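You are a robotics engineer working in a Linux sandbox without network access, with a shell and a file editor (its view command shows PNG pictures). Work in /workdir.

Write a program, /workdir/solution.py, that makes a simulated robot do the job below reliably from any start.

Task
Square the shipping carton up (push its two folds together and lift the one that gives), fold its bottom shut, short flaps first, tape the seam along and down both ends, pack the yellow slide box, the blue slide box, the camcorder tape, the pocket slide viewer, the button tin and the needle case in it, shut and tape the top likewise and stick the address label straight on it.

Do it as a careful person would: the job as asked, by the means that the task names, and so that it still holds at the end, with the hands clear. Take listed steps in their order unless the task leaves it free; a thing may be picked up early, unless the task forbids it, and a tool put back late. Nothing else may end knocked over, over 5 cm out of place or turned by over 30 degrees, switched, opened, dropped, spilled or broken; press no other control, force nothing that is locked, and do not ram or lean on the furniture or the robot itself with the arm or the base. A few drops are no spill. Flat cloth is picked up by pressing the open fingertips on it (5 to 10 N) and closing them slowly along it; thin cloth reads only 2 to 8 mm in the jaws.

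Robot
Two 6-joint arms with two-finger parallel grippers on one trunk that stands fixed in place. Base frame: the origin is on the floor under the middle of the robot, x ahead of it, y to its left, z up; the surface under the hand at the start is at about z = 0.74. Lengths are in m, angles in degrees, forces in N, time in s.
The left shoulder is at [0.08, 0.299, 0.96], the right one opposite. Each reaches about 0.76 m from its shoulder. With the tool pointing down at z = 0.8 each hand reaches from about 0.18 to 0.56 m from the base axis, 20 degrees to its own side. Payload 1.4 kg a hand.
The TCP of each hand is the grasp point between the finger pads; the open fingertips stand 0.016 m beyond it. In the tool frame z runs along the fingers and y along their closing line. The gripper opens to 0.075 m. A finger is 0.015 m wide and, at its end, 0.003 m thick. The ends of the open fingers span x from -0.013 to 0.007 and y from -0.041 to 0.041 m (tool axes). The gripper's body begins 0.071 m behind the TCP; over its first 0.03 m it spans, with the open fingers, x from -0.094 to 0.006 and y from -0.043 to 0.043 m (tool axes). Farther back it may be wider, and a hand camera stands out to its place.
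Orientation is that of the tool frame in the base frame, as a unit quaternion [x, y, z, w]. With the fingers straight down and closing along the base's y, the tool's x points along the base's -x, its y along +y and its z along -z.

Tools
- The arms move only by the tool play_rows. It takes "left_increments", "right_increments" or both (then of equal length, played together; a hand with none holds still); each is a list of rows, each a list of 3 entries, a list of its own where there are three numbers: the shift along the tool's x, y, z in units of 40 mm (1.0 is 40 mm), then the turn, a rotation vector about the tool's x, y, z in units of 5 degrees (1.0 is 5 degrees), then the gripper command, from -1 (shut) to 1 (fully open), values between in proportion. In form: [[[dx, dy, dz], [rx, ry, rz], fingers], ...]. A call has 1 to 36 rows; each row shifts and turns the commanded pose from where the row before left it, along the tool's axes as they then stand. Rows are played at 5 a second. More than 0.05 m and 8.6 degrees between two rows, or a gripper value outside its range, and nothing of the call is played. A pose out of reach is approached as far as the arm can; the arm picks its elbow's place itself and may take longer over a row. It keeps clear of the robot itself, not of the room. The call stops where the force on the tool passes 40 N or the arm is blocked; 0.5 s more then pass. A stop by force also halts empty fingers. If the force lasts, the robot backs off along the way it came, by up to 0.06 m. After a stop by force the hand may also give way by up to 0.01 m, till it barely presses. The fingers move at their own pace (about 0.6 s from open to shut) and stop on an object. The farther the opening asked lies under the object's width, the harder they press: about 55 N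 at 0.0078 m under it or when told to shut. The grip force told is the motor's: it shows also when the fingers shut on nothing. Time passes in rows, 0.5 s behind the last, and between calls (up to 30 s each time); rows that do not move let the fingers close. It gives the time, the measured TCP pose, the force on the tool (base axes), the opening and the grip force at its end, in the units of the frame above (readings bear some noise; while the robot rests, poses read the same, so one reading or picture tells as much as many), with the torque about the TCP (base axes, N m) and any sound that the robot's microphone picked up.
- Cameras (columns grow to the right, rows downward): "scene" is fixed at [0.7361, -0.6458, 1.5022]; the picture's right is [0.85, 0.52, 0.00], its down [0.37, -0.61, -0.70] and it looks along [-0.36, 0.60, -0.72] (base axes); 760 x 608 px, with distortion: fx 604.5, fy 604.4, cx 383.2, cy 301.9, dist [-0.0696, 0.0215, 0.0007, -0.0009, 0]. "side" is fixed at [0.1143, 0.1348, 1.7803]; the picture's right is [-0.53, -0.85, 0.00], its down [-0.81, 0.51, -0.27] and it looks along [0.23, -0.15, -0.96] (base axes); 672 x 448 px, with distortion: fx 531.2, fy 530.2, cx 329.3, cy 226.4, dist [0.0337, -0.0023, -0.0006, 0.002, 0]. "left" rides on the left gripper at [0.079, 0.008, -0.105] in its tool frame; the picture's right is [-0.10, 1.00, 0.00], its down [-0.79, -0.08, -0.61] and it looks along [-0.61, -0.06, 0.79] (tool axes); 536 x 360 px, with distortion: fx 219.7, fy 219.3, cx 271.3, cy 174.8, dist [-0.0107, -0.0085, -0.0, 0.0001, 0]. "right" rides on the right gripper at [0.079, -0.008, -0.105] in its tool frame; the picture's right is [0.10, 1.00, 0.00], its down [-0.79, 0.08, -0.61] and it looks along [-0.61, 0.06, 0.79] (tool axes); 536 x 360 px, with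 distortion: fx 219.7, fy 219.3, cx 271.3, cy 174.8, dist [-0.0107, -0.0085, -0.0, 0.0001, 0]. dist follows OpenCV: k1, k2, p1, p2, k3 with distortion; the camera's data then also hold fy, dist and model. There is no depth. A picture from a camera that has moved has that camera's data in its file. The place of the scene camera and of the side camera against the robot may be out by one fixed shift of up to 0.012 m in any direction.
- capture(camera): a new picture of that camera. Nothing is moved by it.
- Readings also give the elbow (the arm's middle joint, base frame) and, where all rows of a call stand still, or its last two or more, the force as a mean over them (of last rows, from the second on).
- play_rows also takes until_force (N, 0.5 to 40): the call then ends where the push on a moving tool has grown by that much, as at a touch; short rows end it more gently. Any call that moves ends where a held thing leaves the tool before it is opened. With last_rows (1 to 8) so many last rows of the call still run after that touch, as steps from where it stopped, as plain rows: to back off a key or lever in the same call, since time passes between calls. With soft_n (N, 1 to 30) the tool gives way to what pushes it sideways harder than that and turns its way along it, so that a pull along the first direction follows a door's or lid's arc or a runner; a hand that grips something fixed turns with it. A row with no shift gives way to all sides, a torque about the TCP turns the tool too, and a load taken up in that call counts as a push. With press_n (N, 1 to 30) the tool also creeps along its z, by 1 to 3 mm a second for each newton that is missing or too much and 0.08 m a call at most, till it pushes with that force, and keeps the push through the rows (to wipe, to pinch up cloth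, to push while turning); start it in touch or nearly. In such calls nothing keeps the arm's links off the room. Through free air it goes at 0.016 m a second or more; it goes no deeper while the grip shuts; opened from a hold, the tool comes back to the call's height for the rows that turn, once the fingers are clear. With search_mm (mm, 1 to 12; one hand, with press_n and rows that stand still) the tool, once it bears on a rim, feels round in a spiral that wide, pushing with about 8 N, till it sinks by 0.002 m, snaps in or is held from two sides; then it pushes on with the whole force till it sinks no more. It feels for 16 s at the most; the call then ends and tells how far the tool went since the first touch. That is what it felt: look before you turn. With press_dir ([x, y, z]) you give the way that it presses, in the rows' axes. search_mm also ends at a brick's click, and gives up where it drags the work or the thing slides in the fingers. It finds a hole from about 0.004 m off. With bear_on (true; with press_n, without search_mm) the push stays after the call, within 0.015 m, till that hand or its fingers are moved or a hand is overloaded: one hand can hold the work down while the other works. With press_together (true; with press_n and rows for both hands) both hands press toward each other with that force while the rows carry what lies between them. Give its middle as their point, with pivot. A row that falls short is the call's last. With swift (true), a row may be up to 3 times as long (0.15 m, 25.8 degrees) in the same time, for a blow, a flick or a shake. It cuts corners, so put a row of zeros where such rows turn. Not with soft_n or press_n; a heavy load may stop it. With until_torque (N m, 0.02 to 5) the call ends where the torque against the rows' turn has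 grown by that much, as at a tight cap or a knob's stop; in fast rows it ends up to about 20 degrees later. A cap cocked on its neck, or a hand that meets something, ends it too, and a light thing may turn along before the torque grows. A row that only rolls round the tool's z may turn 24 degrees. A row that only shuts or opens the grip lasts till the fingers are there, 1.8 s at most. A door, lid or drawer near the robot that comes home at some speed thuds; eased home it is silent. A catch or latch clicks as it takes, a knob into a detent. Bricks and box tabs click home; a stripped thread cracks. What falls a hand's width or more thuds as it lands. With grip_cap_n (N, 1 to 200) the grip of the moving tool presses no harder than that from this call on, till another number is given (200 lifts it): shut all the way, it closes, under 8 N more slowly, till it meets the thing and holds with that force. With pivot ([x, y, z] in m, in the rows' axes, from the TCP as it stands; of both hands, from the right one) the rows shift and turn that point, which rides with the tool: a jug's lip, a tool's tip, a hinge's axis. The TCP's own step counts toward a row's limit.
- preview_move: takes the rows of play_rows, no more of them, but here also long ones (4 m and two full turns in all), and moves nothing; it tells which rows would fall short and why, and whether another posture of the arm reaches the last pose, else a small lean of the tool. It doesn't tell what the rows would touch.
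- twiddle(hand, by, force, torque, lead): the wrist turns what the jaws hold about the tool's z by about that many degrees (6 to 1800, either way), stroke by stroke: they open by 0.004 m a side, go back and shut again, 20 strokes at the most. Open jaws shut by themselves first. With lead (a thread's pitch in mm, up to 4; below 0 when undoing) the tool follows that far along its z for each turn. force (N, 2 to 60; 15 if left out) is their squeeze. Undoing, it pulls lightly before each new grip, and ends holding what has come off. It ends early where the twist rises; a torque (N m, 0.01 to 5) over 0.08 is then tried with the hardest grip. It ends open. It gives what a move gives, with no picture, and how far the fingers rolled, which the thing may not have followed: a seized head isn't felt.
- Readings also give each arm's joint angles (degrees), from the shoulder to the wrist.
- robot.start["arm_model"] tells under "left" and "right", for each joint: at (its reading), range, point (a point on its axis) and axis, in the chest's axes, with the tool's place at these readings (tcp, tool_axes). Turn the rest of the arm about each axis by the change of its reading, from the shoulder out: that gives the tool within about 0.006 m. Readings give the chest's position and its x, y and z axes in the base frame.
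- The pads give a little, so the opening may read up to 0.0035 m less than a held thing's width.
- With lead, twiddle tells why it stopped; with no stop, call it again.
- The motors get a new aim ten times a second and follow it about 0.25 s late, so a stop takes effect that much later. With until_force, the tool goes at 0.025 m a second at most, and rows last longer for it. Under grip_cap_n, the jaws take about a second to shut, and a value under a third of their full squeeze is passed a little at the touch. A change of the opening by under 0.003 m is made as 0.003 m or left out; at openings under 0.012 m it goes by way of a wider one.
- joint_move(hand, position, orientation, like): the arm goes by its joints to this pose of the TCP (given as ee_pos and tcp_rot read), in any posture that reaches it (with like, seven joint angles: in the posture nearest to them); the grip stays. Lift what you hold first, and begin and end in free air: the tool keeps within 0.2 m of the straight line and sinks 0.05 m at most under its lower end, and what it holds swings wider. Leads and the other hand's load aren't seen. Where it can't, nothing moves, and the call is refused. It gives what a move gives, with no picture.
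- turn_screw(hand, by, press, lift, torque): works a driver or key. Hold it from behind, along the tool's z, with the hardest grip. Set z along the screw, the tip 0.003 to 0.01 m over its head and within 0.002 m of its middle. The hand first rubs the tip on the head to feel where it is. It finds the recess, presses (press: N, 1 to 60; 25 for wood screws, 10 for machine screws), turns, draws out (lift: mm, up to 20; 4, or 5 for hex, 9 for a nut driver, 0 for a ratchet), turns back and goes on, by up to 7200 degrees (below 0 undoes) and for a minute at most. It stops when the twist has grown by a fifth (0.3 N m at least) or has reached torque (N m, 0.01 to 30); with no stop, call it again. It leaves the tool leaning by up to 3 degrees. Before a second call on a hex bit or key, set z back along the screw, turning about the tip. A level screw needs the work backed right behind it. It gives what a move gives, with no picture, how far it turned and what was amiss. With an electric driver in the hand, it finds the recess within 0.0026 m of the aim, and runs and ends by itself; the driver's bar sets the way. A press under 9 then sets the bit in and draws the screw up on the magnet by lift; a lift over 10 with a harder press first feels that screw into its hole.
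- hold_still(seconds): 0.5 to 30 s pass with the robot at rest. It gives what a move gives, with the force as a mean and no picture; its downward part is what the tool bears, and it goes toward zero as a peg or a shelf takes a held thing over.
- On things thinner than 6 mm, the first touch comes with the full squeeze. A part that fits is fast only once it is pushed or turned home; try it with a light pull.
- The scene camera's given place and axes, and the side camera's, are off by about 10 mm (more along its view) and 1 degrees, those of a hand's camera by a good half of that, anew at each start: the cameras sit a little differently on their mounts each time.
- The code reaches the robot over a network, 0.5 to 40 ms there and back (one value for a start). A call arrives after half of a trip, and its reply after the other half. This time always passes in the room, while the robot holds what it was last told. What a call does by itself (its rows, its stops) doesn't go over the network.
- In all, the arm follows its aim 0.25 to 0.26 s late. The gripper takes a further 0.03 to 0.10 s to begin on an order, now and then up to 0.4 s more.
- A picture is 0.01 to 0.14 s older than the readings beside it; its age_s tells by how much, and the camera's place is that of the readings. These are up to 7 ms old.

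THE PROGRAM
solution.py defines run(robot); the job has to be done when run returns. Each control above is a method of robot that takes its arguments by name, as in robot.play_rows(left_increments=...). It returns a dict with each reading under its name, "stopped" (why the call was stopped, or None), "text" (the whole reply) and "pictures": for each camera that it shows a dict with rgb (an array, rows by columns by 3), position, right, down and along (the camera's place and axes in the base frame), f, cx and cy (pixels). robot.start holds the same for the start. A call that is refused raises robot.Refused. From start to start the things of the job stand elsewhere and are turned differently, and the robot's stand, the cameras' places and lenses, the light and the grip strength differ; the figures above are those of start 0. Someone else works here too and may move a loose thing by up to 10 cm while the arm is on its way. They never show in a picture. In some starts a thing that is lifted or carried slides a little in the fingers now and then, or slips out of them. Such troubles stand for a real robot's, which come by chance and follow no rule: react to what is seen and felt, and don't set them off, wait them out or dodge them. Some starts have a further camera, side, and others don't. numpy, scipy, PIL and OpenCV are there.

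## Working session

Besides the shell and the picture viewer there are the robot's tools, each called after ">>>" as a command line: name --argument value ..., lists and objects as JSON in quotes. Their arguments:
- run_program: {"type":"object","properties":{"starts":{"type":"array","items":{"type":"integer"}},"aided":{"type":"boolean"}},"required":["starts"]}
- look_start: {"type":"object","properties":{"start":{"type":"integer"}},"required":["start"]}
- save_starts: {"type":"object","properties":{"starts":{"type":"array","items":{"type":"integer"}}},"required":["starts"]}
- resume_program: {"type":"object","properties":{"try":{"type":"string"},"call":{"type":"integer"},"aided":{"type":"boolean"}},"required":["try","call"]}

Start 0 reads:
t: 0.0
left_ee_pos: [0.3448, 0.2889, 0.9655]
left_tcp_rot: [0.006, 1.0, 0.003, 0.0]
left_ft_force: [-0.6, -0.8, -0.7]
left_wrist_torque: [0.0, 0.01, -0.03]
left_width: 0.075
left_grasp_force: 0.0
left_joint angles: [2.2, 12.4, 0.0, 94.1, 73.5, 90.4, 1.5]
left_elbow: [0.137, 0.2971, 1.2179]
right_ee_pos: [0.2622, -0.0795, 1.0065]
right_tcp_rot: [-0.001, 1.0, 0.0, 0.004]
right_ft_force: [-0.2, 0.5, 0.6]
right_wrist_torque: [-0.04, -0.01, -0.03]
right_width: 0.075
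right_grasp_force: 0.1
right_joint angles: [42.0, 12.8, 0.0, 84.1, 82.6, 90.3, 41.9]
right_elbow: [0.1181, -0.2471, 1.217]
chest position: [-0.0, 0.0002, 0.9601]
chest axes: [[1.0, -0.0004, 0.0], [0.0004, 1.0, 0.0], [0.0, 0.0, 1.0]]
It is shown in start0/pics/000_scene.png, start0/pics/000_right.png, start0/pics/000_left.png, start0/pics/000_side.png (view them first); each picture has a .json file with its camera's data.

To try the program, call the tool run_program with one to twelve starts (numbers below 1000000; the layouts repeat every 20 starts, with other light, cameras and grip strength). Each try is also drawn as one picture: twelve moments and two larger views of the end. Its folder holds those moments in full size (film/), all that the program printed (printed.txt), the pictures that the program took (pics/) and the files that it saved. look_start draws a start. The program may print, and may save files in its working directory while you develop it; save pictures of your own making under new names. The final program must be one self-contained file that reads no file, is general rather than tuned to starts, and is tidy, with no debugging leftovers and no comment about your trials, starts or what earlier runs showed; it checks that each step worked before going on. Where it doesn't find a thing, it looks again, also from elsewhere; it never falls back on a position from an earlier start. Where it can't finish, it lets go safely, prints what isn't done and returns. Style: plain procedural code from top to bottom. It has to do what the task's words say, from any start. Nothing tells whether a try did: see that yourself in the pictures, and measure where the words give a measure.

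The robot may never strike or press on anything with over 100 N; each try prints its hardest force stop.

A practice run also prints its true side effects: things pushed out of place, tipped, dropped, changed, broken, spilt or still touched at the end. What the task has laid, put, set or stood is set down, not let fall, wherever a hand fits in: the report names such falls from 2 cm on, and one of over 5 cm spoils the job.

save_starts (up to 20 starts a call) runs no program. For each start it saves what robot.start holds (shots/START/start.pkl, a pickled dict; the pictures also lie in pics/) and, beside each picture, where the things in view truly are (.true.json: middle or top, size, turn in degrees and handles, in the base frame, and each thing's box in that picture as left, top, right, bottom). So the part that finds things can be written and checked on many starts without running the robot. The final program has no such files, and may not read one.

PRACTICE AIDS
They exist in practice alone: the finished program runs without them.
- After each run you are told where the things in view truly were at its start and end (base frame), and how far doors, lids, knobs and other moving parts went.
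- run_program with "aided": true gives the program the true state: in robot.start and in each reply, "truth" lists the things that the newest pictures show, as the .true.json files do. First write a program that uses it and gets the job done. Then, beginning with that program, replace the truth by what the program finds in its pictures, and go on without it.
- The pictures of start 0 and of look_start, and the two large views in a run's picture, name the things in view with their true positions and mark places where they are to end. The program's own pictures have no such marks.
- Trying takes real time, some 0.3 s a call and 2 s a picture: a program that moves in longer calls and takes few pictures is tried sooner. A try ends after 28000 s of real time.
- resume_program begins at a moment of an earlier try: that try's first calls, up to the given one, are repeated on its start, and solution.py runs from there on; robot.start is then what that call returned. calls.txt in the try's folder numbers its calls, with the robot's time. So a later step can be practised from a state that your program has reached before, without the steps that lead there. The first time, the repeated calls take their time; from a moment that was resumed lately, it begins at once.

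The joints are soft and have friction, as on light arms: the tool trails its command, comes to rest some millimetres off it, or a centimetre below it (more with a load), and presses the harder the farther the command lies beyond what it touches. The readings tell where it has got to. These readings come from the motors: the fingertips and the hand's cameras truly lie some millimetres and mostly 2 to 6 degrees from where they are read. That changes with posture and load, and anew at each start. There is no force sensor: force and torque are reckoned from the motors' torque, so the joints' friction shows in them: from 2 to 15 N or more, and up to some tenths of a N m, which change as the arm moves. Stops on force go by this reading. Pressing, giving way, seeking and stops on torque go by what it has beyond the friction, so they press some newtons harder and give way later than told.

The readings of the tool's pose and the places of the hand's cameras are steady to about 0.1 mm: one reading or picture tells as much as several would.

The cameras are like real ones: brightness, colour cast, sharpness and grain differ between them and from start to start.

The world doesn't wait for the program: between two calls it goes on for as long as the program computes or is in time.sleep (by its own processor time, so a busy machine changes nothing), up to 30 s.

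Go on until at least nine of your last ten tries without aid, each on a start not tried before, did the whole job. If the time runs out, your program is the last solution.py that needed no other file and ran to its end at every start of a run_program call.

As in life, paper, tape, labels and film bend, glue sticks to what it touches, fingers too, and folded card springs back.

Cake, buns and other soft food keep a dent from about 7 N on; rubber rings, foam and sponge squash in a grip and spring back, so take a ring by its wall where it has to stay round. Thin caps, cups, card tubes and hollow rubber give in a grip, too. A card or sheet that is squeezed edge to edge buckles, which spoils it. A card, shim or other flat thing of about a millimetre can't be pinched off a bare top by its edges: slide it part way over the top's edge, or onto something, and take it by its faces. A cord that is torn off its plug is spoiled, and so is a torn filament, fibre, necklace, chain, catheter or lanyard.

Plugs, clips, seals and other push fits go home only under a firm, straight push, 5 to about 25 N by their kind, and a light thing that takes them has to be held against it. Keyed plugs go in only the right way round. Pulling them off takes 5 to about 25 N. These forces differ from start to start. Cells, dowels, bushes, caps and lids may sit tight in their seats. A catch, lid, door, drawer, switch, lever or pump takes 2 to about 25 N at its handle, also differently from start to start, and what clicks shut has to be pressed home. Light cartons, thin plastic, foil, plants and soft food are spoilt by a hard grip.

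```bash
cd /workdir; ls -laR . | head -50; nproc; free -g; python3 -V
```

```text
.:
total 16
drwxr-xr-x  4 agent agent 4096 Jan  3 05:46 .
drwxr-xr-x 22 root  root  4096 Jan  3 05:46 ..
drwxr-xr-x  2 agent agent 4096 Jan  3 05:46 pics
drwxr-xr-x  3 agent agent 4096 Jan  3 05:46 start0

./pics:
total 8
drwxr-xr-x 2 agent agent 4096 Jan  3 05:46 .
drwxr-xr-x 4 agent agent 4096 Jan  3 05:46 ..

./start0:
total 12
drwxr-xr-x 3 agent agent 4096 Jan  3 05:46 .
drwxr-xr-x 4 agent agent 4096 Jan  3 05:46 ..
drwxr-xr-x 2 agent agent 4096 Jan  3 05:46 pics

./start0/pics:
total 1620
drwxr-xr-x 2 agent agent   4096 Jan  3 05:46 .
drwxr-xr-x 3 agent agent   4096 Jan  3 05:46 ..
-rw-r--r-- 1 agent agent    276 Jan  1  1970 000_left.json
-rw-r--r-- 1 agent agent 277091 Jan  1  1970 000_left.png
-rw-r--r-- 1 agent agent    274 Jan  1  1970 000_right.json
-rw-r--r-- 1 agent agent 296801 Jan  1  1970 000_right.png
-rw-r--r-- 1 agent agent    275 Jan  1  1970 000_scene.json
-rw-r--r-- 1 agent agent 655996 Jan  1  1970 000_scene.png
-rw-r--r-- 1 agent agent    276 Jan  1  1970 000_side.json
-rw-r--r-- 1 agent agent 396172 Jan  1  1970 000_side.png
2
               total        used        free      shared  buff/cache   available
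Mem:               3           0           3           0           0           3
Swap:              0           0           0
Python 3.13.15
```

View /workdir/start0/pics/000_scene.png

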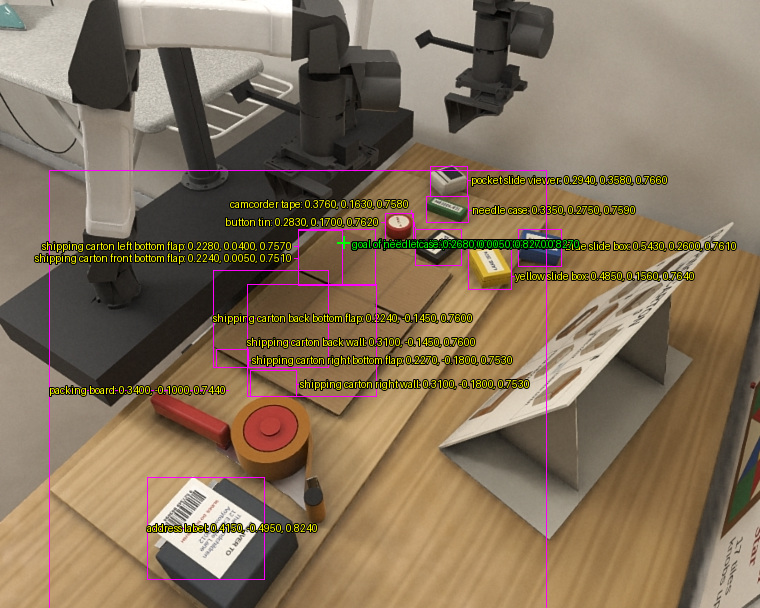

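View /workdir/start0/pics/000_side.png

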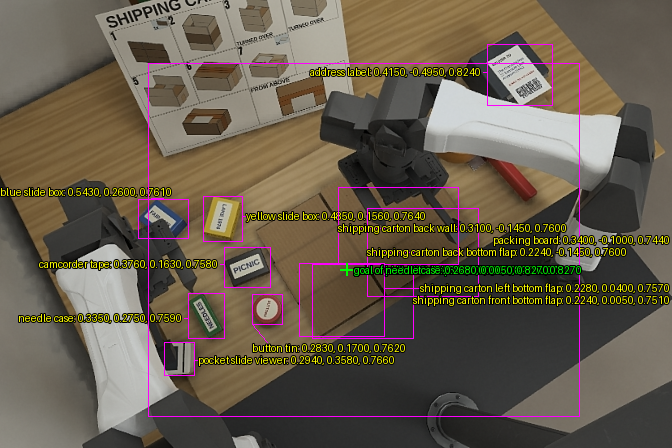

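View /workdir/start0/pics/000_left.png

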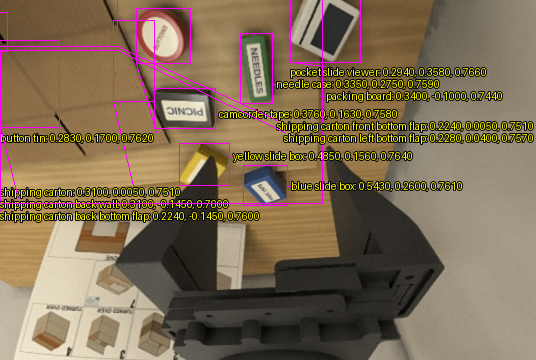

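View /workdir/start0/pics/000_right.png

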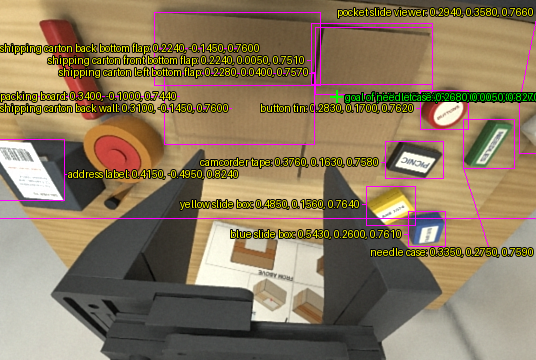

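>>> save_starts --starts '[0,1,2,3,4,5,6,7,8,9,10,11,12,13,14,15,16,17,18,19]'

```text
shots/0: start.pkl, pics/000_scene.true.json, pics/000_right.true.json, pics/000_left.true.json, pics/000_side.true.json
shots/1: start.pkl, pics/000_scene.true.json, pics/000_right.true.json, pics/000_left.true.json, pics/000_side.true.json
shots/2: start.pkl, pics/000_scene.true.json, pics/000_right.true.json, pics/000_left.true.json, pics/000_side.true.json
shots/3: start.pkl, pics/000_scene.true.json, pics/000_right.true.json, pics/000_left.true.json, pics/000_side.true.json
shots/4: start.pkl, pics/000_scene.true.json, pics/000_right.true.json, pics/000_left.true.json, pics/000_side.true.json
shots/5: start.pkl, pics/000_scene.true.json, pics/000_right.true.json, pics/000_left.true.json, pics/000_side.true.json
shots/6: start.pkl, pics/000_scene.true.json, pics/000_right.true.json, pics/000_left.true.json, pics/000_side.true.json
shots/7: start.pkl, pics/000_scene.true.json, pics/000_right.true.json, pics/000_left.true.json, pics/000_side.true.json
shots/8: start.pkl, pics/000_scene.true.json, pics/000_right.true.json, pics/000_left.true.json, pics/000_side.true.json
shots/9: start.pkl, pics/000_scene.true.json, pics/000_right.true.json, pics/000_left.true.json, pics/000_side.true.json
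shots/10: start.pkl, pics/000_scene.true.json, pics/000_right.true.json, pics/000_left.true.json, pics/000_side.true.json
shots/11: start.pkl, pics/000_scene.true.json, pics/000_right.true.json, pics/000_left.true.json, pics/000_side.true.json
shots/12: start.pkl, pics/000_scene.true.json, pics/000_right.true.json, pics/000_left.true.json, pics/000_side.true.json
shots/13: start.pkl, pics/000_scene.true.json, pics/000_right.true.json, pics/000_left.true.json, pics/000_side.true.json
shots/14: start.pkl, pics/000_scene.true.json, pics/000_right.true.json, pics/000_left.true.json, pics/000_side.true.json
shots/15: start.pkl, pics/000_scene.true.json, pics/000_right.true.json, pics/000_left.true.json, pics/000_side.true.json
shots/16: start.pkl, pics/000_scene.true.json, pics/000_right.true.json, pics/000_left.true.json, pics/000_side.true.json
shots/17: start.pkl, pics/000_scene.true.json, pics/000_right.true.json, pics/000_left.true.json, pics/000_side.true.json
shots/18: start.pkl, pics/000_scene.true.json, pics/000_right.true.json, pics/000_left.true.json, pics/000_side.true.json
shots/19: start.pkl, pics/000_scene.true.json, pics/000_right.true.json, pics/000_left.true.json, pics/000_side.true.json
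```

```bash
cd /workdir; cat start0/pics/*.json; ls -R shots | head -40; pip list 2>/dev/null
```

```text
{"position": [0.2647, 0.2967, 1.0703], "right": [0.1086, 0.9941, 0.0066], "down": [0.7867, -0.0899, 0.6108], "along": [0.6078, -0.0612, -0.7917], "f": 219.7, "cx": 271.3, "cy": 174.8, "fy": 219.3, "dist": [-0.0107, -0.0085, -0.0, 0.0001, 0], "model": "radial", "age_s": 0.043}{"position": [0.1827, -0.0872, 1.1103], "right": [-0.1012, 0.9948, -0.0009], "down": [0.7818, 0.08, 0.6184], "along": [0.6154, 0.062, -0.7858], "f": 219.7, "cx": 271.3, "cy": 174.8, "fy": 219.3, "dist": [-0.0107, -0.0085, -0.0, 0.0001, 0], "model": "radial", "age_s": 0.042}{"position": [0.7361, -0.6458, 1.5022], "right": [0.8548, 0.5189, 0.0], "down": [0.372, -0.6129, -0.6971], "along": [-0.3617, 0.5959, -0.717], "f": 604.5, "cx": 383.2, "cy": 301.9, "fy": 604.4, "dist": [-0.0696, 0.0215, 0.0007, -0.0009, 0], "model": "radial", "age_s": 0.102}{"position": [0.1143, 0.1348, 1.7803], "right": [-0.5308, -0.8475, 0.0], "down": [-0.8149, 0.5104, -0.2744], "along": [0.2326, -0.1457, -0.9616], "f": 531.2, "cx": 329.3, "cy": 226.4, "fy": 530.2, "dist": [0.0337, -0.0023, -0.0006, 0.002, 0], "model": "radial", "age_s": 0.09}shots:
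0
1
10
11
12
13
14
15
16
17
18
19
2
3
4
5
6
7
8
9

shots/0:
pics
start.pkl

shots/0/pics:
000_left.json
000_left.png
000_left.true.json
000_right.json
000_right.png
000_right.true.json
000_scene.json
000_scene.png
000_scene.true.json
000_side.json
000_side.png
000_side.true.json
```

```bash
cd /workdir; cat shots/0/pics/000_scene.true.json; echo; python3 -c "
import pickle
s=pickle.load(open('shots/0/start.pkl','rb'))
for k,v in s.items():
    if k!='pictures': print(k,':',v)
    else:
        for c,p in v.items(): print(c,{a:(b if a!='rgb' else b.shape) for a,b in p.items()})
"; python3 -c "import numpy, scipy, cv2, PIL; print(numpy.__version__, scipy.__version__, cv2.__version__)"; python3 -c "import matplotlib"; python3 -c "import mujoco"; which gcc g++ cc
```

```text
{"time_s": 0.0, "things": [{"name": "shipping carton", "centre": [0.31, 0.005, 0.751], "size": [0.22, 0.096, 0.004], "yaw": -90.0, "tilt": 0, "foot_top_z": [0.749, 0.752]}, {"name": "yellow slide box", "centre": [0.485, 0.156, 0.764], "size": [0.075, 0.054, 0.03], "yaw": 136.0, "tilt": 0, "foot_top_z": [0.749, 0.779], "box": [468, 246, 511, 289]}, {"name": "shipping carton inside", "top": [0.268, 0.005, 0.827], "size": [0.208, 0.138], "yaw": -90.0}, {"name": "blue slide box", "centre": [0.543, 0.26, 0.761], "size": [0.075, 0.054, 0.03], "yaw": -159.0, "tilt": 8, "foot_top_z": [0.74, 0.782], "box": [518, 229, 561, 266]}, {"name": "camcorder tape", "centre": [0.376, 0.163, 0.758], "size": [0.075, 0.053, 0.018], "yaw": -99.0, "tilt": 0, "foot_top_z": [0.749, 0.767], "box": [415, 229, 461, 265]}, {"name": "pocket slide viewer", "centre": [0.294, 0.358, 0.766], "size": [0.056, 0.06, 0.034], "yaw": 151.0, "tilt": 0, "foot_top_z": [0.749, 0.783], "box": [430, 166, 467, 196]}, {"name": "button tin", "centre":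 [0.283, 0.17, 0.762], "size": [0.054, 0.054, 0.026], "yaw": 133.0, "tilt": 0, "foot_top_z": [0.749, 0.775], "box": [385, 213, 413, 241]}, {"name": "needle case", "centre": [0.335, 0.275, 0.759], "size": [0.08, 0.03, 0.02], "yaw": 0.0, "tilt": 0, "foot_top_z": [0.749, 0.769], "box": [426, 196, 468, 222]}, {"name": "address label", "centre": [0.415, -0.495, 0.824], "size": [0.076, 0.114, 0.0], "yaw": -90.0, "tilt": 0, "foot_top_z": [0.823, 0.825], "box": [147, 477, 264, 579]}, {"name": "shipping carton back bottom flap", "centre": [0.224, -0.145, 0.76], "handles": [[0.194, -0.181, 0.76]], "moves": "turns", "axis": [0.0, -1.0, 0.0], "pivot": [0.262, -0.145, 0.76], "now": 0.0, "shut_open": [90.0, 0.0], "box": [213, 270, 328, 367]}, {"name": "shipping carton back wall", "centre": [0.31, -0.145, 0.76], "moves": "turns", "axis": [-1.0, 0.0, 0.0], "pivot": [0.31, -0.255, 0.758], "now": 178.0, "shut_open": [90.0, 0.0], "box": [247, 284, 376, 396]}, {"name": "shipping carton right bottom flap", "centre": [0.227, -0.18, 0.753], "handles": [[0.198, -0.156, 0.753]], "moves": "turns", "axis": [0.0, 1.0, -0.03], "pivot": [0.266, -0.18, 0.753], "now": -0.0, "shut_open": [90.0, 0.0], "box": [216, 349, 248, 367]}, {"name": "shipping carton right wall", "centre": [0.31, -0.18, 0.753], "moves": "turns", "axis": [-1.0, 0.0, 0.0], "pivot": [0.31, -0.105, 0.752], "now": 2.0, "shut_open": [90.0, 0.0], "box": [250, 370, 296, 396]}, {"name": "packing board", "centre": [0.34, -0.1, 0.744], "size": [0.92, 0.36, 0.009], "yaw": -90.0, "tilt": 0, "foot_top_z": [0.74, 0.749], "box": [49, 170, 546, 614]}, {"name": "shipping carton front bottom flap", "centre": [0.224, 0.005, 0.751], "handles": [[0.194, 0.041, 0.751]], "moves": "turns", "axis": [0.0, 1.0, 0.0], "pivot": [0.262, 0.005, 0.751], "now": 0.0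, "shut_open": [90.0, 0.0], "box": [298, 230, 342, 285]}, {"name": "shipping carton left bottom flap", "centre": [0.228, 0.04, 0.757], "handles": [[0.198, 0.016, 0.758]], "moves": "turns", "axis": [0.0, -1.0, 0.03], "pivot": [0.266, 0.04, 0.757], "now": 0.0, "shut_open": [90.0, 0.0], "box": [298, 229, 375, 285]}]}
stopped : None
text : t: 0.0
left_ee_pos: [0.3448, 0.2889, 0.9655]
left_tcp_rot: [0.006, 1.0, 0.003, 0.0]
left_ft_force: [-0.6, -0.8, -0.7]
left_wrist_torque: [0.0, 0.01, -0.03]
left_width: 0.075
left_grasp_force: 0.0
left_joint angles: [2.2, 12.4, 0.0, 94.1, 73.5, 90.4, 1.5]
left_elbow: [0.137, 0.2971, 1.2179]
right_ee_pos: [0.2622, -0.0795, 1.0065]
right_tcp_rot: [-0.001, 1.0, 0.0, 0.004]
right_ft_force: [-0.2, 0.5, 0.6]
right_wrist_torque: [-0.04, -0.01, -0.03]
right_width: 0.075
right_grasp_force: 0.1
right_joint angles: [42.0, 12.8, 0.0, 84.1, 82.6, 90.3, 41.9]
right_elbow: [0.1181, -0.2471, 1.217]
chest position: [-0.0, 0.0002, 0.9601]
chest axes: [[1.0, -0.0004, 0.0], [0.0004, 1.0, 0.0], [0.0, 0.0, 1.0]]
t : 0.0
left_ee_pos : [0.3448, 0.2889, 0.9655]
left_tcp_rot : [0.006, 1.0, 0.003, 0.0]
left_ft_force : [-0.6, -0.8, -0.7]
left_wrist_torque : [0.0, 0.01, -0.03]
left_width : 0.075
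left_grasp_force : 0.0
left_joint angles : [2.2, 12.4, 0.0, 94.1, 73.5, 90.4, 1.5]
left_elbow : [0.137, 0.2971, 1.2179]
right_ee_pos : [0.2622, -0.0795, 1.0065]
right_tcp_rot : [-0.001, 1.0, 0.0, 0.004]
right_ft_force : [-0.2, 0.5, 0.6]
right_wrist_torque : [-0.04, -0.01, -0.03]
right_width : 0.075
right_grasp_force : 0.1
right_joint angles : [42.0, 12.8, 0.0, 84.1, 82.6, 90.3, 41.9]
right_elbow : [0.1181, -0.2471, 1.217]
chest position : [-0.0, 0.0002, 0.9601]
chest axes : [[1.0, -0.0004, 0.0], [0.0004, 1.0, 0.0], [0.0, 0.0, 1.0]]
scene {'position': array([ 0.7361, -0.6458,  1.5022]), 'right': array([0.8548, 0.5189, 0.    ]), 'down': array([ 0.372 , -0.6129, -0.6971]), 'along': array([-0.3617,  0.5959, -0.717 ]), 'f': 604.5, 'cx': 383.2, 'cy': 301.9, 'fy': 604.4, 'dist': array([-0.0696,  0.0215,  0.0007, -0.0009,  0.    ]), 'model': 'radial', 'age_s': 0.102, 'rgb': (608, 760, 3)}
right {'position': array([ 0.1827, -0.0872,  1.1103]), 'right': array([-1.012e-01,  9.948e-01, -9.000e-04]), 'down': array([0.7818, 0.08  , 0.6184]), 'along': array([ 0.6154,  0.062 , -0.7858]), 'f': 219.7, 'cx': 271.3, 'cy': 174.8, 'fy': 219.3, 'dist': array([-0.0107, -0.0085, -0.    ,  0.0001,  0.    ]), 'model': 'radial', 'age_s': 0.042, 'rgb': (360, 536, 3)}
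left {'position': array([0.2647, 0.2967, 1.0703]), 'right': array([0.1086, 0.9941, 0.0066]), 'down': array([ 0.7867, -0.0899,  0.6108]), 'along': array([ 0.6078, -0.0612, -0.7917]), 'f': 219.7, 'cx': 271.3, 'cy': 174.8, 'fy': 219.3, 'dist': array([-0.0107, -0.0085, -0.    ,  0.0001,  0.    ]), 'model': 'radial', 'age_s': 0.043, 'rgb': (360, 536, 3)}
side {'position': array([0.1143, 0.1348, 1.7803]), 'right': array([-0.5308, -0.8475,  0.    ]), 'down': array([-0.8149,  0.5104, -0.2744]), 'along': array([ 0.2326, -0.1457, -0.9616]), 'f': 531.2, 'cx': 329.3, 'cy': 226.4, 'fy': 530.2, 'dist': array([ 0.0337, -0.0023, -0.0006,  0.002 ,  0.    ]), 'model': 'radial', 'age_s': 0.09, 'rgb': (448, 672, 3)}
arm_model : {'left': {'at': [2.21, 12.4, 0.0, 94.12, 73.48, 90.4, 1.51], 'range': [[-148.0, 173.0], [-88.0, 118.0], [0.0, 0.0], [2.0, 175.0], [-88.0, 88.0], [2.0, 178.0], [-118.0, 118.0]], 'point': [[0.06, 0.3, -0.0409], [0.08, 0.2992, 0.0], [0.08, 0.2992, 0.0], [0.1366, 0.297, 0.2578], [0.3884, 0.2873, 0.2457], [0.4278, 0.2858, 0.1717], [0.3884, 0.2876, 0.1364]], 'axis': [[0.0, 0.0, -1.0], [0.0386, 0.9993, 0.0], [0.0, 0.0, 0.0], [0.0386, 0.9993, 0.0], [0.0386, 0.9993, 0.0], [0.9993, -0.0386, 0.0001], [-0.0003, -0.007, 1.0]], 'slides': [False, False, False, False, False, False, False], 'tcp': [0.3444, 0.289, 0.0054], 'tool_axes': [[-0.9999, 0.0123, -0.0002], [0.0123, 0.9999, 0.007], [0.0003, 0.007, -1.0]]}, 'right': {'at': [42.01, 12.81, 0.0, 84.15, 82.65, 90.32, 41.87], 'range': [[-148.0, 173.0], [-88.0, 118.0], [0.0, 0.0], [2.0, 175.0], [-88.0, 88.0], [2.0, 178.0], [-118.0, 118.0]], 'point': [[0.06, -0.3, -0.0409], [0.0748, -0.2866, 0.0], [0.0748, -0.2866, 0.0], [0.1183, -0.2474, 0.2574], [0.3044, -0.0798, 0.2873], [0.3342, -0.053, 0.2136], [0.3051, -0.0795, 0.178]], 'axis': [[0.0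, 0.0, 1.0], [-0.6693, 0.743, 0.0], [0.0, 0.0, 0.0], [-0.6693, 0.743, 0.0], [-0.6693, 0.743, 0.0], [-0.743, -0.6693, -0.0069], [0.0089, 0.0004, -1.0]], 'slides': [False, False, False, False, False, False, False], 'tcp': [0.2623, -0.0795, 0.0466], 'tool_axes': [[-1.0, -0.0025, -0.0089], [-0.0025, 1.0, 0.0004], [0.0089, 0.0004, -1.0]]}}
2.3.5 1.16.1 4.12.0Traceback (most recent call last):
  File "<string>", line 1, in <module>
    import matplotlib
ModuleNotFoundError: No module named 'matplotlib'
which: no gcc in (/usr/local/sbin:/usr/local/bin:/usr/sbin:/usr/bin:/sbin:/bin)
which: no g++ in (/usr/local/sbin:/usr/local/bin:/usr/sbin:/usr/bin:/sbin:/bin)
which: no cc in (/usr/local/sbin:/usr/local/bin:/usr/sbin:/usr/bin:/sbin:/bin)
```

View /workdir/shots/0/pics/000_scene.png

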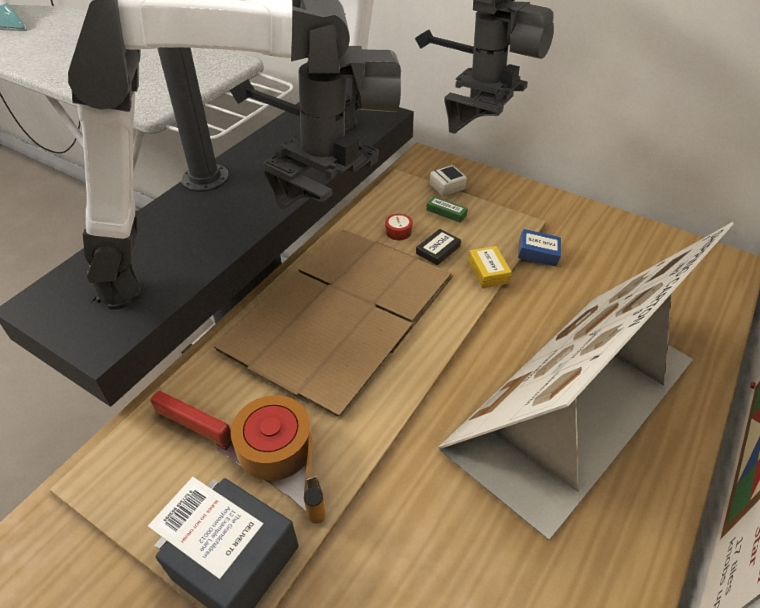

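```bash
cd /workdir; mkdir -p tools v; cat > tools/mont.py <<'E'
import sys,cv2,numpy as np
def montage(paths,out,cols=4,w=480,labels=None):
    ims=[]
    for i,p in enumerate(paths):
        im=cv2.imread(p) if isinstance(p,str) else p
        if im is None: continue
        h=int(im.shape[0]*w/im.shape[1])
        im=cv2.resize(im,(w,h),interpolation=cv2.INTER_AREA if w<im.shape[1] else cv2.INTER_CUBIC)
        cv2.putText(im,str(labels[i]) if labels else (p[-28:] if isinstance(p,str) else str(i)),(4,16),0,0.5,(0,255,255),1)
        ims.append(im)
    H=max(i.shape[0] for i in ims)
    ims=[np.pad(i,((0,H-i.shape[0]),(0,0),(0,0))) for i in ims]
    while len(ims)%cols: ims.append(np.zeros_like(ims[0]))
    cv2.imwrite(out,np.vstack([np.hstack(ims[i:i+cols]) for i in range(0,len(ims),cols)]))
if __name__=='__main__':
    montage(sys.argv[4:],sys.argv[1],int(sys.argv[2]),int(sys.argv[3]))
E
python3 tools/mont.py v/m.png 4 480 shots/{1,2,3,4,5,6,7,8,9,10,11,12}/pics/000_scene.png
python3 - <<'E'
import json,glob,pickle
for s in range(20):
    T={}
    for f in glob.glob(f'shots/{s}/pics/*.true.json'):
        for t in json.load(open(f))['things']: T[t['name']]=t
    st=pickle.load(open(f'shots/{s}/start.pkl','rb'))
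    print(s,list(st['pictures']),st['chest position'],st['chest axes'][0],st['pictures']['scene']['position'],st['pictures']['scene']['rgb'].shape,st['pictures']['scene']['f'],st['pictures']['side']['position'],st['pictures']['left']['rgb'].shape,st['pictures']['left']['f'])
    for n in ['shipping carton','shipping carton inside','address label','packing board']:
        t=T.get(n,{})
        print('   ',n,t.get('centre',t.get('top')),t.get('size'),t.get('yaw'),end=';')
    print()
    if s==0: names=set(T)
    if set(T)-names: print('   extra',set(T)-names)
print(names)
E
```

```text
0 ['scene', 'right', 'left', 'side'] [-0.0, 0.0002, 0.9601] [1.0, -0.0004, 0.0] [ 0.7361 -0.6458  1.5022] (608, 760, 3) 604.5 [0.1143 0.1348 1.7803] (360, 536, 3) 219.7
    shipping carton [0.31, 0.005, 0.751] [0.22, 0.096, 0.004] -90.0;    shipping carton inside [0.268, 0.005, 0.827] [0.208, 0.138] -90.0;    address label [0.415, -0.495, 0.824] [0.076, 0.114, 0.0] -90.0;    packing board [0.34, -0.1, 0.744] [0.92, 0.36, 0.009] -90.0;
1 ['scene', 'right', 'left', 'side'] [0.0003, -0.0, 0.96] [1.0, -0.0004, 0.0] [ 0.7957 -0.5232  1.4966] (608, 760, 3) 666.0 [ 0.0357 -0.0767  1.8013] (360, 536, 3) 219.7
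    shipping carton [0.305, 0.116, 0.751] [0.22, 0.096, 0.004] -90.0;    shipping carton inside [0.263, 0.116, 0.827] [0.208, 0.138] -90.0;    address label [0.411, -0.384, 0.824] [0.076, 0.114, 0.0] -90.0;    packing board [0.335, 0.011, 0.744] [0.92, 0.36, 0.009] -90.0;
   extra {'shipping carton left wall'}
2 ['scene', 'right', 'left', 'side'] [-0.0001, 0.0, 0.96] [1.0, -0.0004, 0.0] [ 0.7783 -0.4927  1.4861] (608, 760, 3) 623.4 [0.1166 0.1862 1.7936] (360, 536, 3) 219.7
    shipping carton [0.31, 0.105, 0.751] [0.22, 0.096, 0.004] -90.0;    shipping carton inside [0.268, 0.105, 0.827] [0.208, 0.138] -90.0;    address label [0.415, -0.395, 0.824] [0.076, 0.114, 0.0] -90.0;    packing board [0.34, 0.0, 0.744] [0.92, 0.36, 0.009] -90.0;
   extra {'shipping carton back top flap'}
3 ['scene', 'right', 'left', 'side'] [0.0, -0.0001, 0.96] [1.0, -0.0004, 0.0] [ 0.7972 -0.2861  1.6495] (608, 760, 3) 612.7 [ 0.0038 -0.8449  1.0941] (360, 536, 3) 219.7
    shipping carton [0.309, 0.099, 0.751] [0.22, 0.096, 0.004] -89.0;    shipping carton inside [0.267, 0.099, 0.827] [0.208, 0.138] -89.0;    address label [0.423, -0.399, 0.824] [0.076, 0.114, 0.0] -89.0;    packing board [0.341, -0.005, 0.744] [0.92, 0.36, 0.009] -89.0;
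   extra {'shipping carton back top flap'}
4 ['scene', 'right', 'left', 'side'] [0.0001, -0.0, 0.9601] [1.0, -0.0004, 0.0] [ 0.6959 -0.3537  1.678 ] (608, 760, 3) 550.5 [0.1244 0.0412 1.844 ] (360, 536, 3) 219.7
    shipping carton [0.31, 0.155, 0.751] [0.22, 0.096, 0.004] -90.0;    shipping carton inside [0.268, 0.155, 0.827] [0.208, 0.138] -90.0;    address label [0.415, -0.345, 0.824] [0.076, 0.114, 0.0] -90.0;    packing board [0.34, 0.05, 0.744] [0.92, 0.36, 0.009] -90.0;
   extra {'shipping carton back top flap'}
5 ['scene', 'right', 'left', 'side'] [0.0, -0.0, 0.9599] [1.0, -0.0004, 0.0] [0.6961 0.5468 1.6568] (608, 760, 3) 630.9 [-0.3573 -0.7044  2.2477] (360, 536, 3) 219.7
    shipping carton [0.319, 0.183, 0.751] [0.22, 0.096, 0.004] -91.0;    shipping carton inside [0.276, 0.183, 0.827] [0.208, 0.138] -91.0;    address label [0.418, -0.319, 0.824] [0.076, 0.114, 0.0] -91.0;    packing board [0.347, 0.077, 0.744] [0.92, 0.36, 0.009] -91.0;
   extra {'shipping carton left wall', 'shipping carton back top flap'}
6 ['scene', 'right', 'left', 'side'] [0.0, -0.0001, 0.9598] [1.0, 0.0, 0.0] [0.7914 0.4116 1.6344] (608, 760, 3) 589.7 [-0.3107 -0.5336  1.9075] (360, 536, 3) 219.7
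    shipping carton [0.308, 0.104, 0.751] [0.22, 0.096, 0.004] -90.0;    shipping carton inside [0.266, 0.104, 0.827] [0.208, 0.138] -90.0;    address label [0.414, -0.396, 0.824] [0.076, 0.114, 0.0] -90.0;    packing board [0.338, -0.001, 0.744] [0.92, 0.36, 0.009] -90.0;
   extra {'shipping carton left wall', 'shipping carton back top flap'}
7 ['scene', 'right', 'left', 'side'] [0.0, 0.0, 0.9598] [1.0, -0.0004, 0.0] [ 0.7783 -0.385   1.6174] (608, 760, 3) 607.6 [-0.286  -0.5905  1.8767] (360, 536, 3) 219.7
    shipping carton [0.311, 0.124, 0.751] [0.22, 0.096, 0.004] -89.0;    shipping carton inside [0.269, 0.124, 0.827] [0.208, 0.138] -89.0;    address label [0.421, -0.375, 0.824] [0.076, 0.114, 0.0] -89.0;    packing board [0.342, 0.02, 0.744] [0.92, 0.36, 0.009] -89.0;
   extra {'shipping carton back top flap'}
8 ['scene', 'right', 'left', 'side'] [-0.0001, 0.0001, 0.9599] [1.0, -0.0004, 0.0] [ 0.084  -0.8876  1.4822] (608, 760, 3) 611.3 [0.6964 0.263  1.6738] (360, 536, 3) 219.7
    shipping carton [0.314, -0.102, 0.751] [0.22, 0.096, 0.004] -91.0;    shipping carton inside [0.272, -0.101, 0.827] [0.208, 0.138] -91.0;    address label [0.409, -0.604, 0.824] [0.076, 0.114, 0.0] -91.0;    packing board [0.342, -0.208, 0.744] [0.92, 0.36, 0.009] -91.0;
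   extra {'shipping carton right top flap', 'shipping carton front top flap', 'shipping carton back top flap'}
9 ['scene', 'right', 'left', 'side'] [-0.0001, 0.0001, 0.9601] [1.0, -0.0004, 0.0] [ 0.695  -0.5742  1.5823] (608, 760, 3) 614.0 [0.1245 0.2312 1.8291] (360, 536, 3) 219.7
    shipping carton [0.31, 0.06, 0.751] [0.22, 0.096, 0.004] -91.0;    shipping carton inside [0.268, 0.06, 0.827] [0.208, 0.138] -91.0;    address label [0.408, -0.441, 0.824] [0.076, 0.114, 0.0] -91.0;    packing board [0.339, -0.045, 0.744] [0.92, 0.36, 0.009] -91.0;
   extra {'shipping carton left wall'}
10 ['scene', 'right', 'left', 'side'] [0.0001, -0.0, 0.96] [1.0, -0.0004, 0.0] [ 0.8104 -0.3047  1.6288] (608, 760, 3) 718.9 [0.067  0.2721 1.805 ] (360, 536, 3) 219.7
    shipping carton [0.308, 0.083, 0.751] [0.22, 0.096, 0.004] -89.0;    shipping carton inside [0.266, 0.083, 0.827] [0.208, 0.138] -89.0;    address label [0.422, -0.415, 0.824] [0.076, 0.114, 0.0] -89.0;    packing board [0.34, -0.021, 0.744] [0.92, 0.36, 0.009] -89.0;
   extra {'shipping carton left wall'}
11 ['scene', 'right', 'left', 'side'] [0.0, -0.0001, 0.96] [1.0, -0.0004, 0.0] [ 0.8111 -0.3266  1.6643] (608, 760, 3) 637.1 [-0.0393  0.0712  2.1786] (360, 536, 3) 219.7
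    shipping carton [0.313, 0.074, 0.751] [0.22, 0.096, 0.004] -90.0;    shipping carton inside [0.27, 0.074, 0.827] [0.208, 0.138] -90.0;    address label [0.416, -0.426, 0.824] [0.076, 0.114, 0.0] -90.0;    packing board [0.342, -0.031, 0.744] [0.92, 0.36, 0.009] -90.0;
   extra {'shipping carton left wall', 'shipping carton back top flap'}
12 ['scene', 'right', 'left', 'side'] [-0.0, 0.0003, 0.96] [1.0, -0.0004, 0.0] [0.7993 0.5585 1.6142] (608, 760, 3) 642.3 [0.0194 0.1179 1.8547] (360, 536, 3) 219.7
    shipping carton [0.309, 0.173, 0.751] [0.22, 0.096, 0.004] -91.0;    shipping carton inside [0.267, 0.174, 0.827] [0.208, 0.138] -91.0;    address label [0.408, -0.328, 0.824] [0.076, 0.114, 0.0] -91.0;    packing board [0.337, 0.068, 0.744] [0.92, 0.36, 0.009] -91.0;
   extra {'shipping carton left wall', 'shipping carton back top flap'}
13 ['scene', 'right', 'left', 'side'] [-0.0001, -0.0, 0.9601] [1.0, -0.0004, 0.0] [0.8    0.1448 1.6558] (608, 760, 3) 598.7 [-0.0326 -0.7682  1.3736] (360, 536, 3) 219.7
    shipping carton [0.306, 0.021, 0.751] [0.22, 0.096, 0.004] -89.0;    shipping carton inside [0.264, 0.021, 0.827] [0.208, 0.138] -89.0;    address label [0.416, -0.478, 0.824] [0.076, 0.114, 0.0] -89.0;    packing board [0.337, -0.083, 0.744] [0.92, 0.36, 0.009] -89.0;
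   extra {'shipping carton left wall', 'shipping carton left top flap'}
14 ['scene', 'right', 'left', 'side'] [0.0001, 0.0001, 0.96] [1.0, 0.0, 0.0] [0.792  0.2945 1.6679] (608, 760, 3) 589.7 [ 0.1955 -0.8104  1.4469] (360, 536, 3) 219.7
    shipping carton [0.313, 0.042, 0.751] [0.22, 0.096, 0.004] -90.0;    shipping carton inside [0.271, 0.042, 0.827] [0.208, 0.138] -90.0;    address label [0.421, -0.457, 0.824] [0.076, 0.114, 0.0] -90.0;    packing board [0.343, -0.062, 0.744] [0.92, 0.36, 0.009] -90.0;
   extra {'shipping carton left wall'}
15 ['scene', 'right', 'left', 'side'] [0.0001, -0.0001, 0.9599] [1.0, 0.0, 0.0] [ 0.1763 -1.0276  1.7281] (608, 760, 3) 755.4 [0.0389 0.1625 1.7576] (360, 536, 3) 219.7
    shipping carton [0.31, 0.005, 0.751] [0.22, 0.096, 0.004] -90.0;    shipping carton inside [0.268, 0.005, 0.827] [0.208, 0.138] -90.0;    address label [0.415, -0.495, 0.824] [0.076, 0.114, 0.0] -90.0;    packing board [0.34, -0.1, 0.744] [0.92, 0.36, 0.009] -90.0;
   extra {'shipping carton left wall'}
16 ['scene', 'right', 'left', 'side'] [-0.0001, 0.0, 0.96] [1.0, -0.0004, 0.0] [ 0.6781 -0.6297  1.4651] (608, 760, 3) 615.3 [ 0.0215 -0.949   1.6722] (360, 536, 3) 219.7
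    shipping carton [0.315, 0.114, 0.751] [0.22, 0.096, 0.004] -90.0;    shipping carton inside [0.273, 0.114, 0.827] [0.208, 0.138] -90.0;    address label [0.416, -0.387, 0.824] [0.076, 0.114, 0.0] -90.0;    packing board [0.344, 0.009, 0.744] [0.92, 0.36, 0.009] -90.0;
   extra {'shipping carton back top flap'}
17 ['scene', 'right', 'left', 'side'] [-0.0, 0.0001, 0.9599] [1.0, -0.0004, 0.0] [ 0.8147 -0.3225  1.6067] (608, 760, 3) 615.0 [ 0.1309 -0.7027  1.4569] (360, 536, 3) 219.7
    shipping carton [0.306, 0.115, 0.751] [0.22, 0.096, 0.004] -89.0;    shipping carton inside [0.264, 0.115, 0.827] [0.208, 0.138] -89.0;    address label [0.417, -0.383, 0.824] [0.076, 0.114, 0.0] -89.0;    packing board [0.337, 0.011, 0.744] [0.92, 0.36, 0.009] -89.0;
   extra {'shipping carton left wall'}
18 ['scene', 'right', 'left', 'side'] [0.0001, 0.0001, 0.9602] [1.0, -0.0004, 0.0] [ 0.7816 -0.5723  1.5197] (608, 760, 3) 581.6 [ 0.0144 -0.6933  1.52  ] (360, 536, 3) 219.7
    shipping carton [0.315, 0.006, 0.751] [0.22, 0.096, 0.004] -90.0;    shipping carton inside [0.272, 0.006, 0.827] [0.208, 0.138] -90.0;    address label [0.422, -0.493, 0.824] [0.076, 0.114, 0.0] -90.0;    packing board [0.345, -0.099, 0.744] [0.92, 0.36, 0.009] -90.0;
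   extra {'shipping carton left wall', 'shipping carton left top flap'}
19 ['scene', 'right', 'left', 'side'] [0.0001, 0.0, 0.9599] [1.0, -0.0004, 0.0] [ 0.7297 -0.6986  1.4557] (608, 760, 3) 610.0 [ 0.1677 -0.1221  1.8337] (360, 536, 3) 219.7
    shipping carton [0.31, 0.005, 0.751] [0.22, 0.096, 0.004] -90.0;    shipping carton inside [0.268, 0.005, 0.827] [0.208, 0.138] -90.0;    address label [0.415, -0.495, 0.824] [0.076, 0.114, 0.0] -90.0;    packing board [0.34, -0.1, 0.744] [0.92, 0.36, 0.009] -90.0;
   extra {'shipping carton left wall'}
{'shipping carton back wall', 'needle case', 'shipping carton right wall', 'shipping carton front bottom flap', 'shipping carton', 'camcorder tape', 'yellow slide box', 'shipping carton back bottom flap', 'shipping carton inside', 'shipping carton left bottom flap', 'packing board', 'shipping carton right bottom flap', 'address label', 'pocket slide viewer', 'blue slide box', 'button tin'}
```

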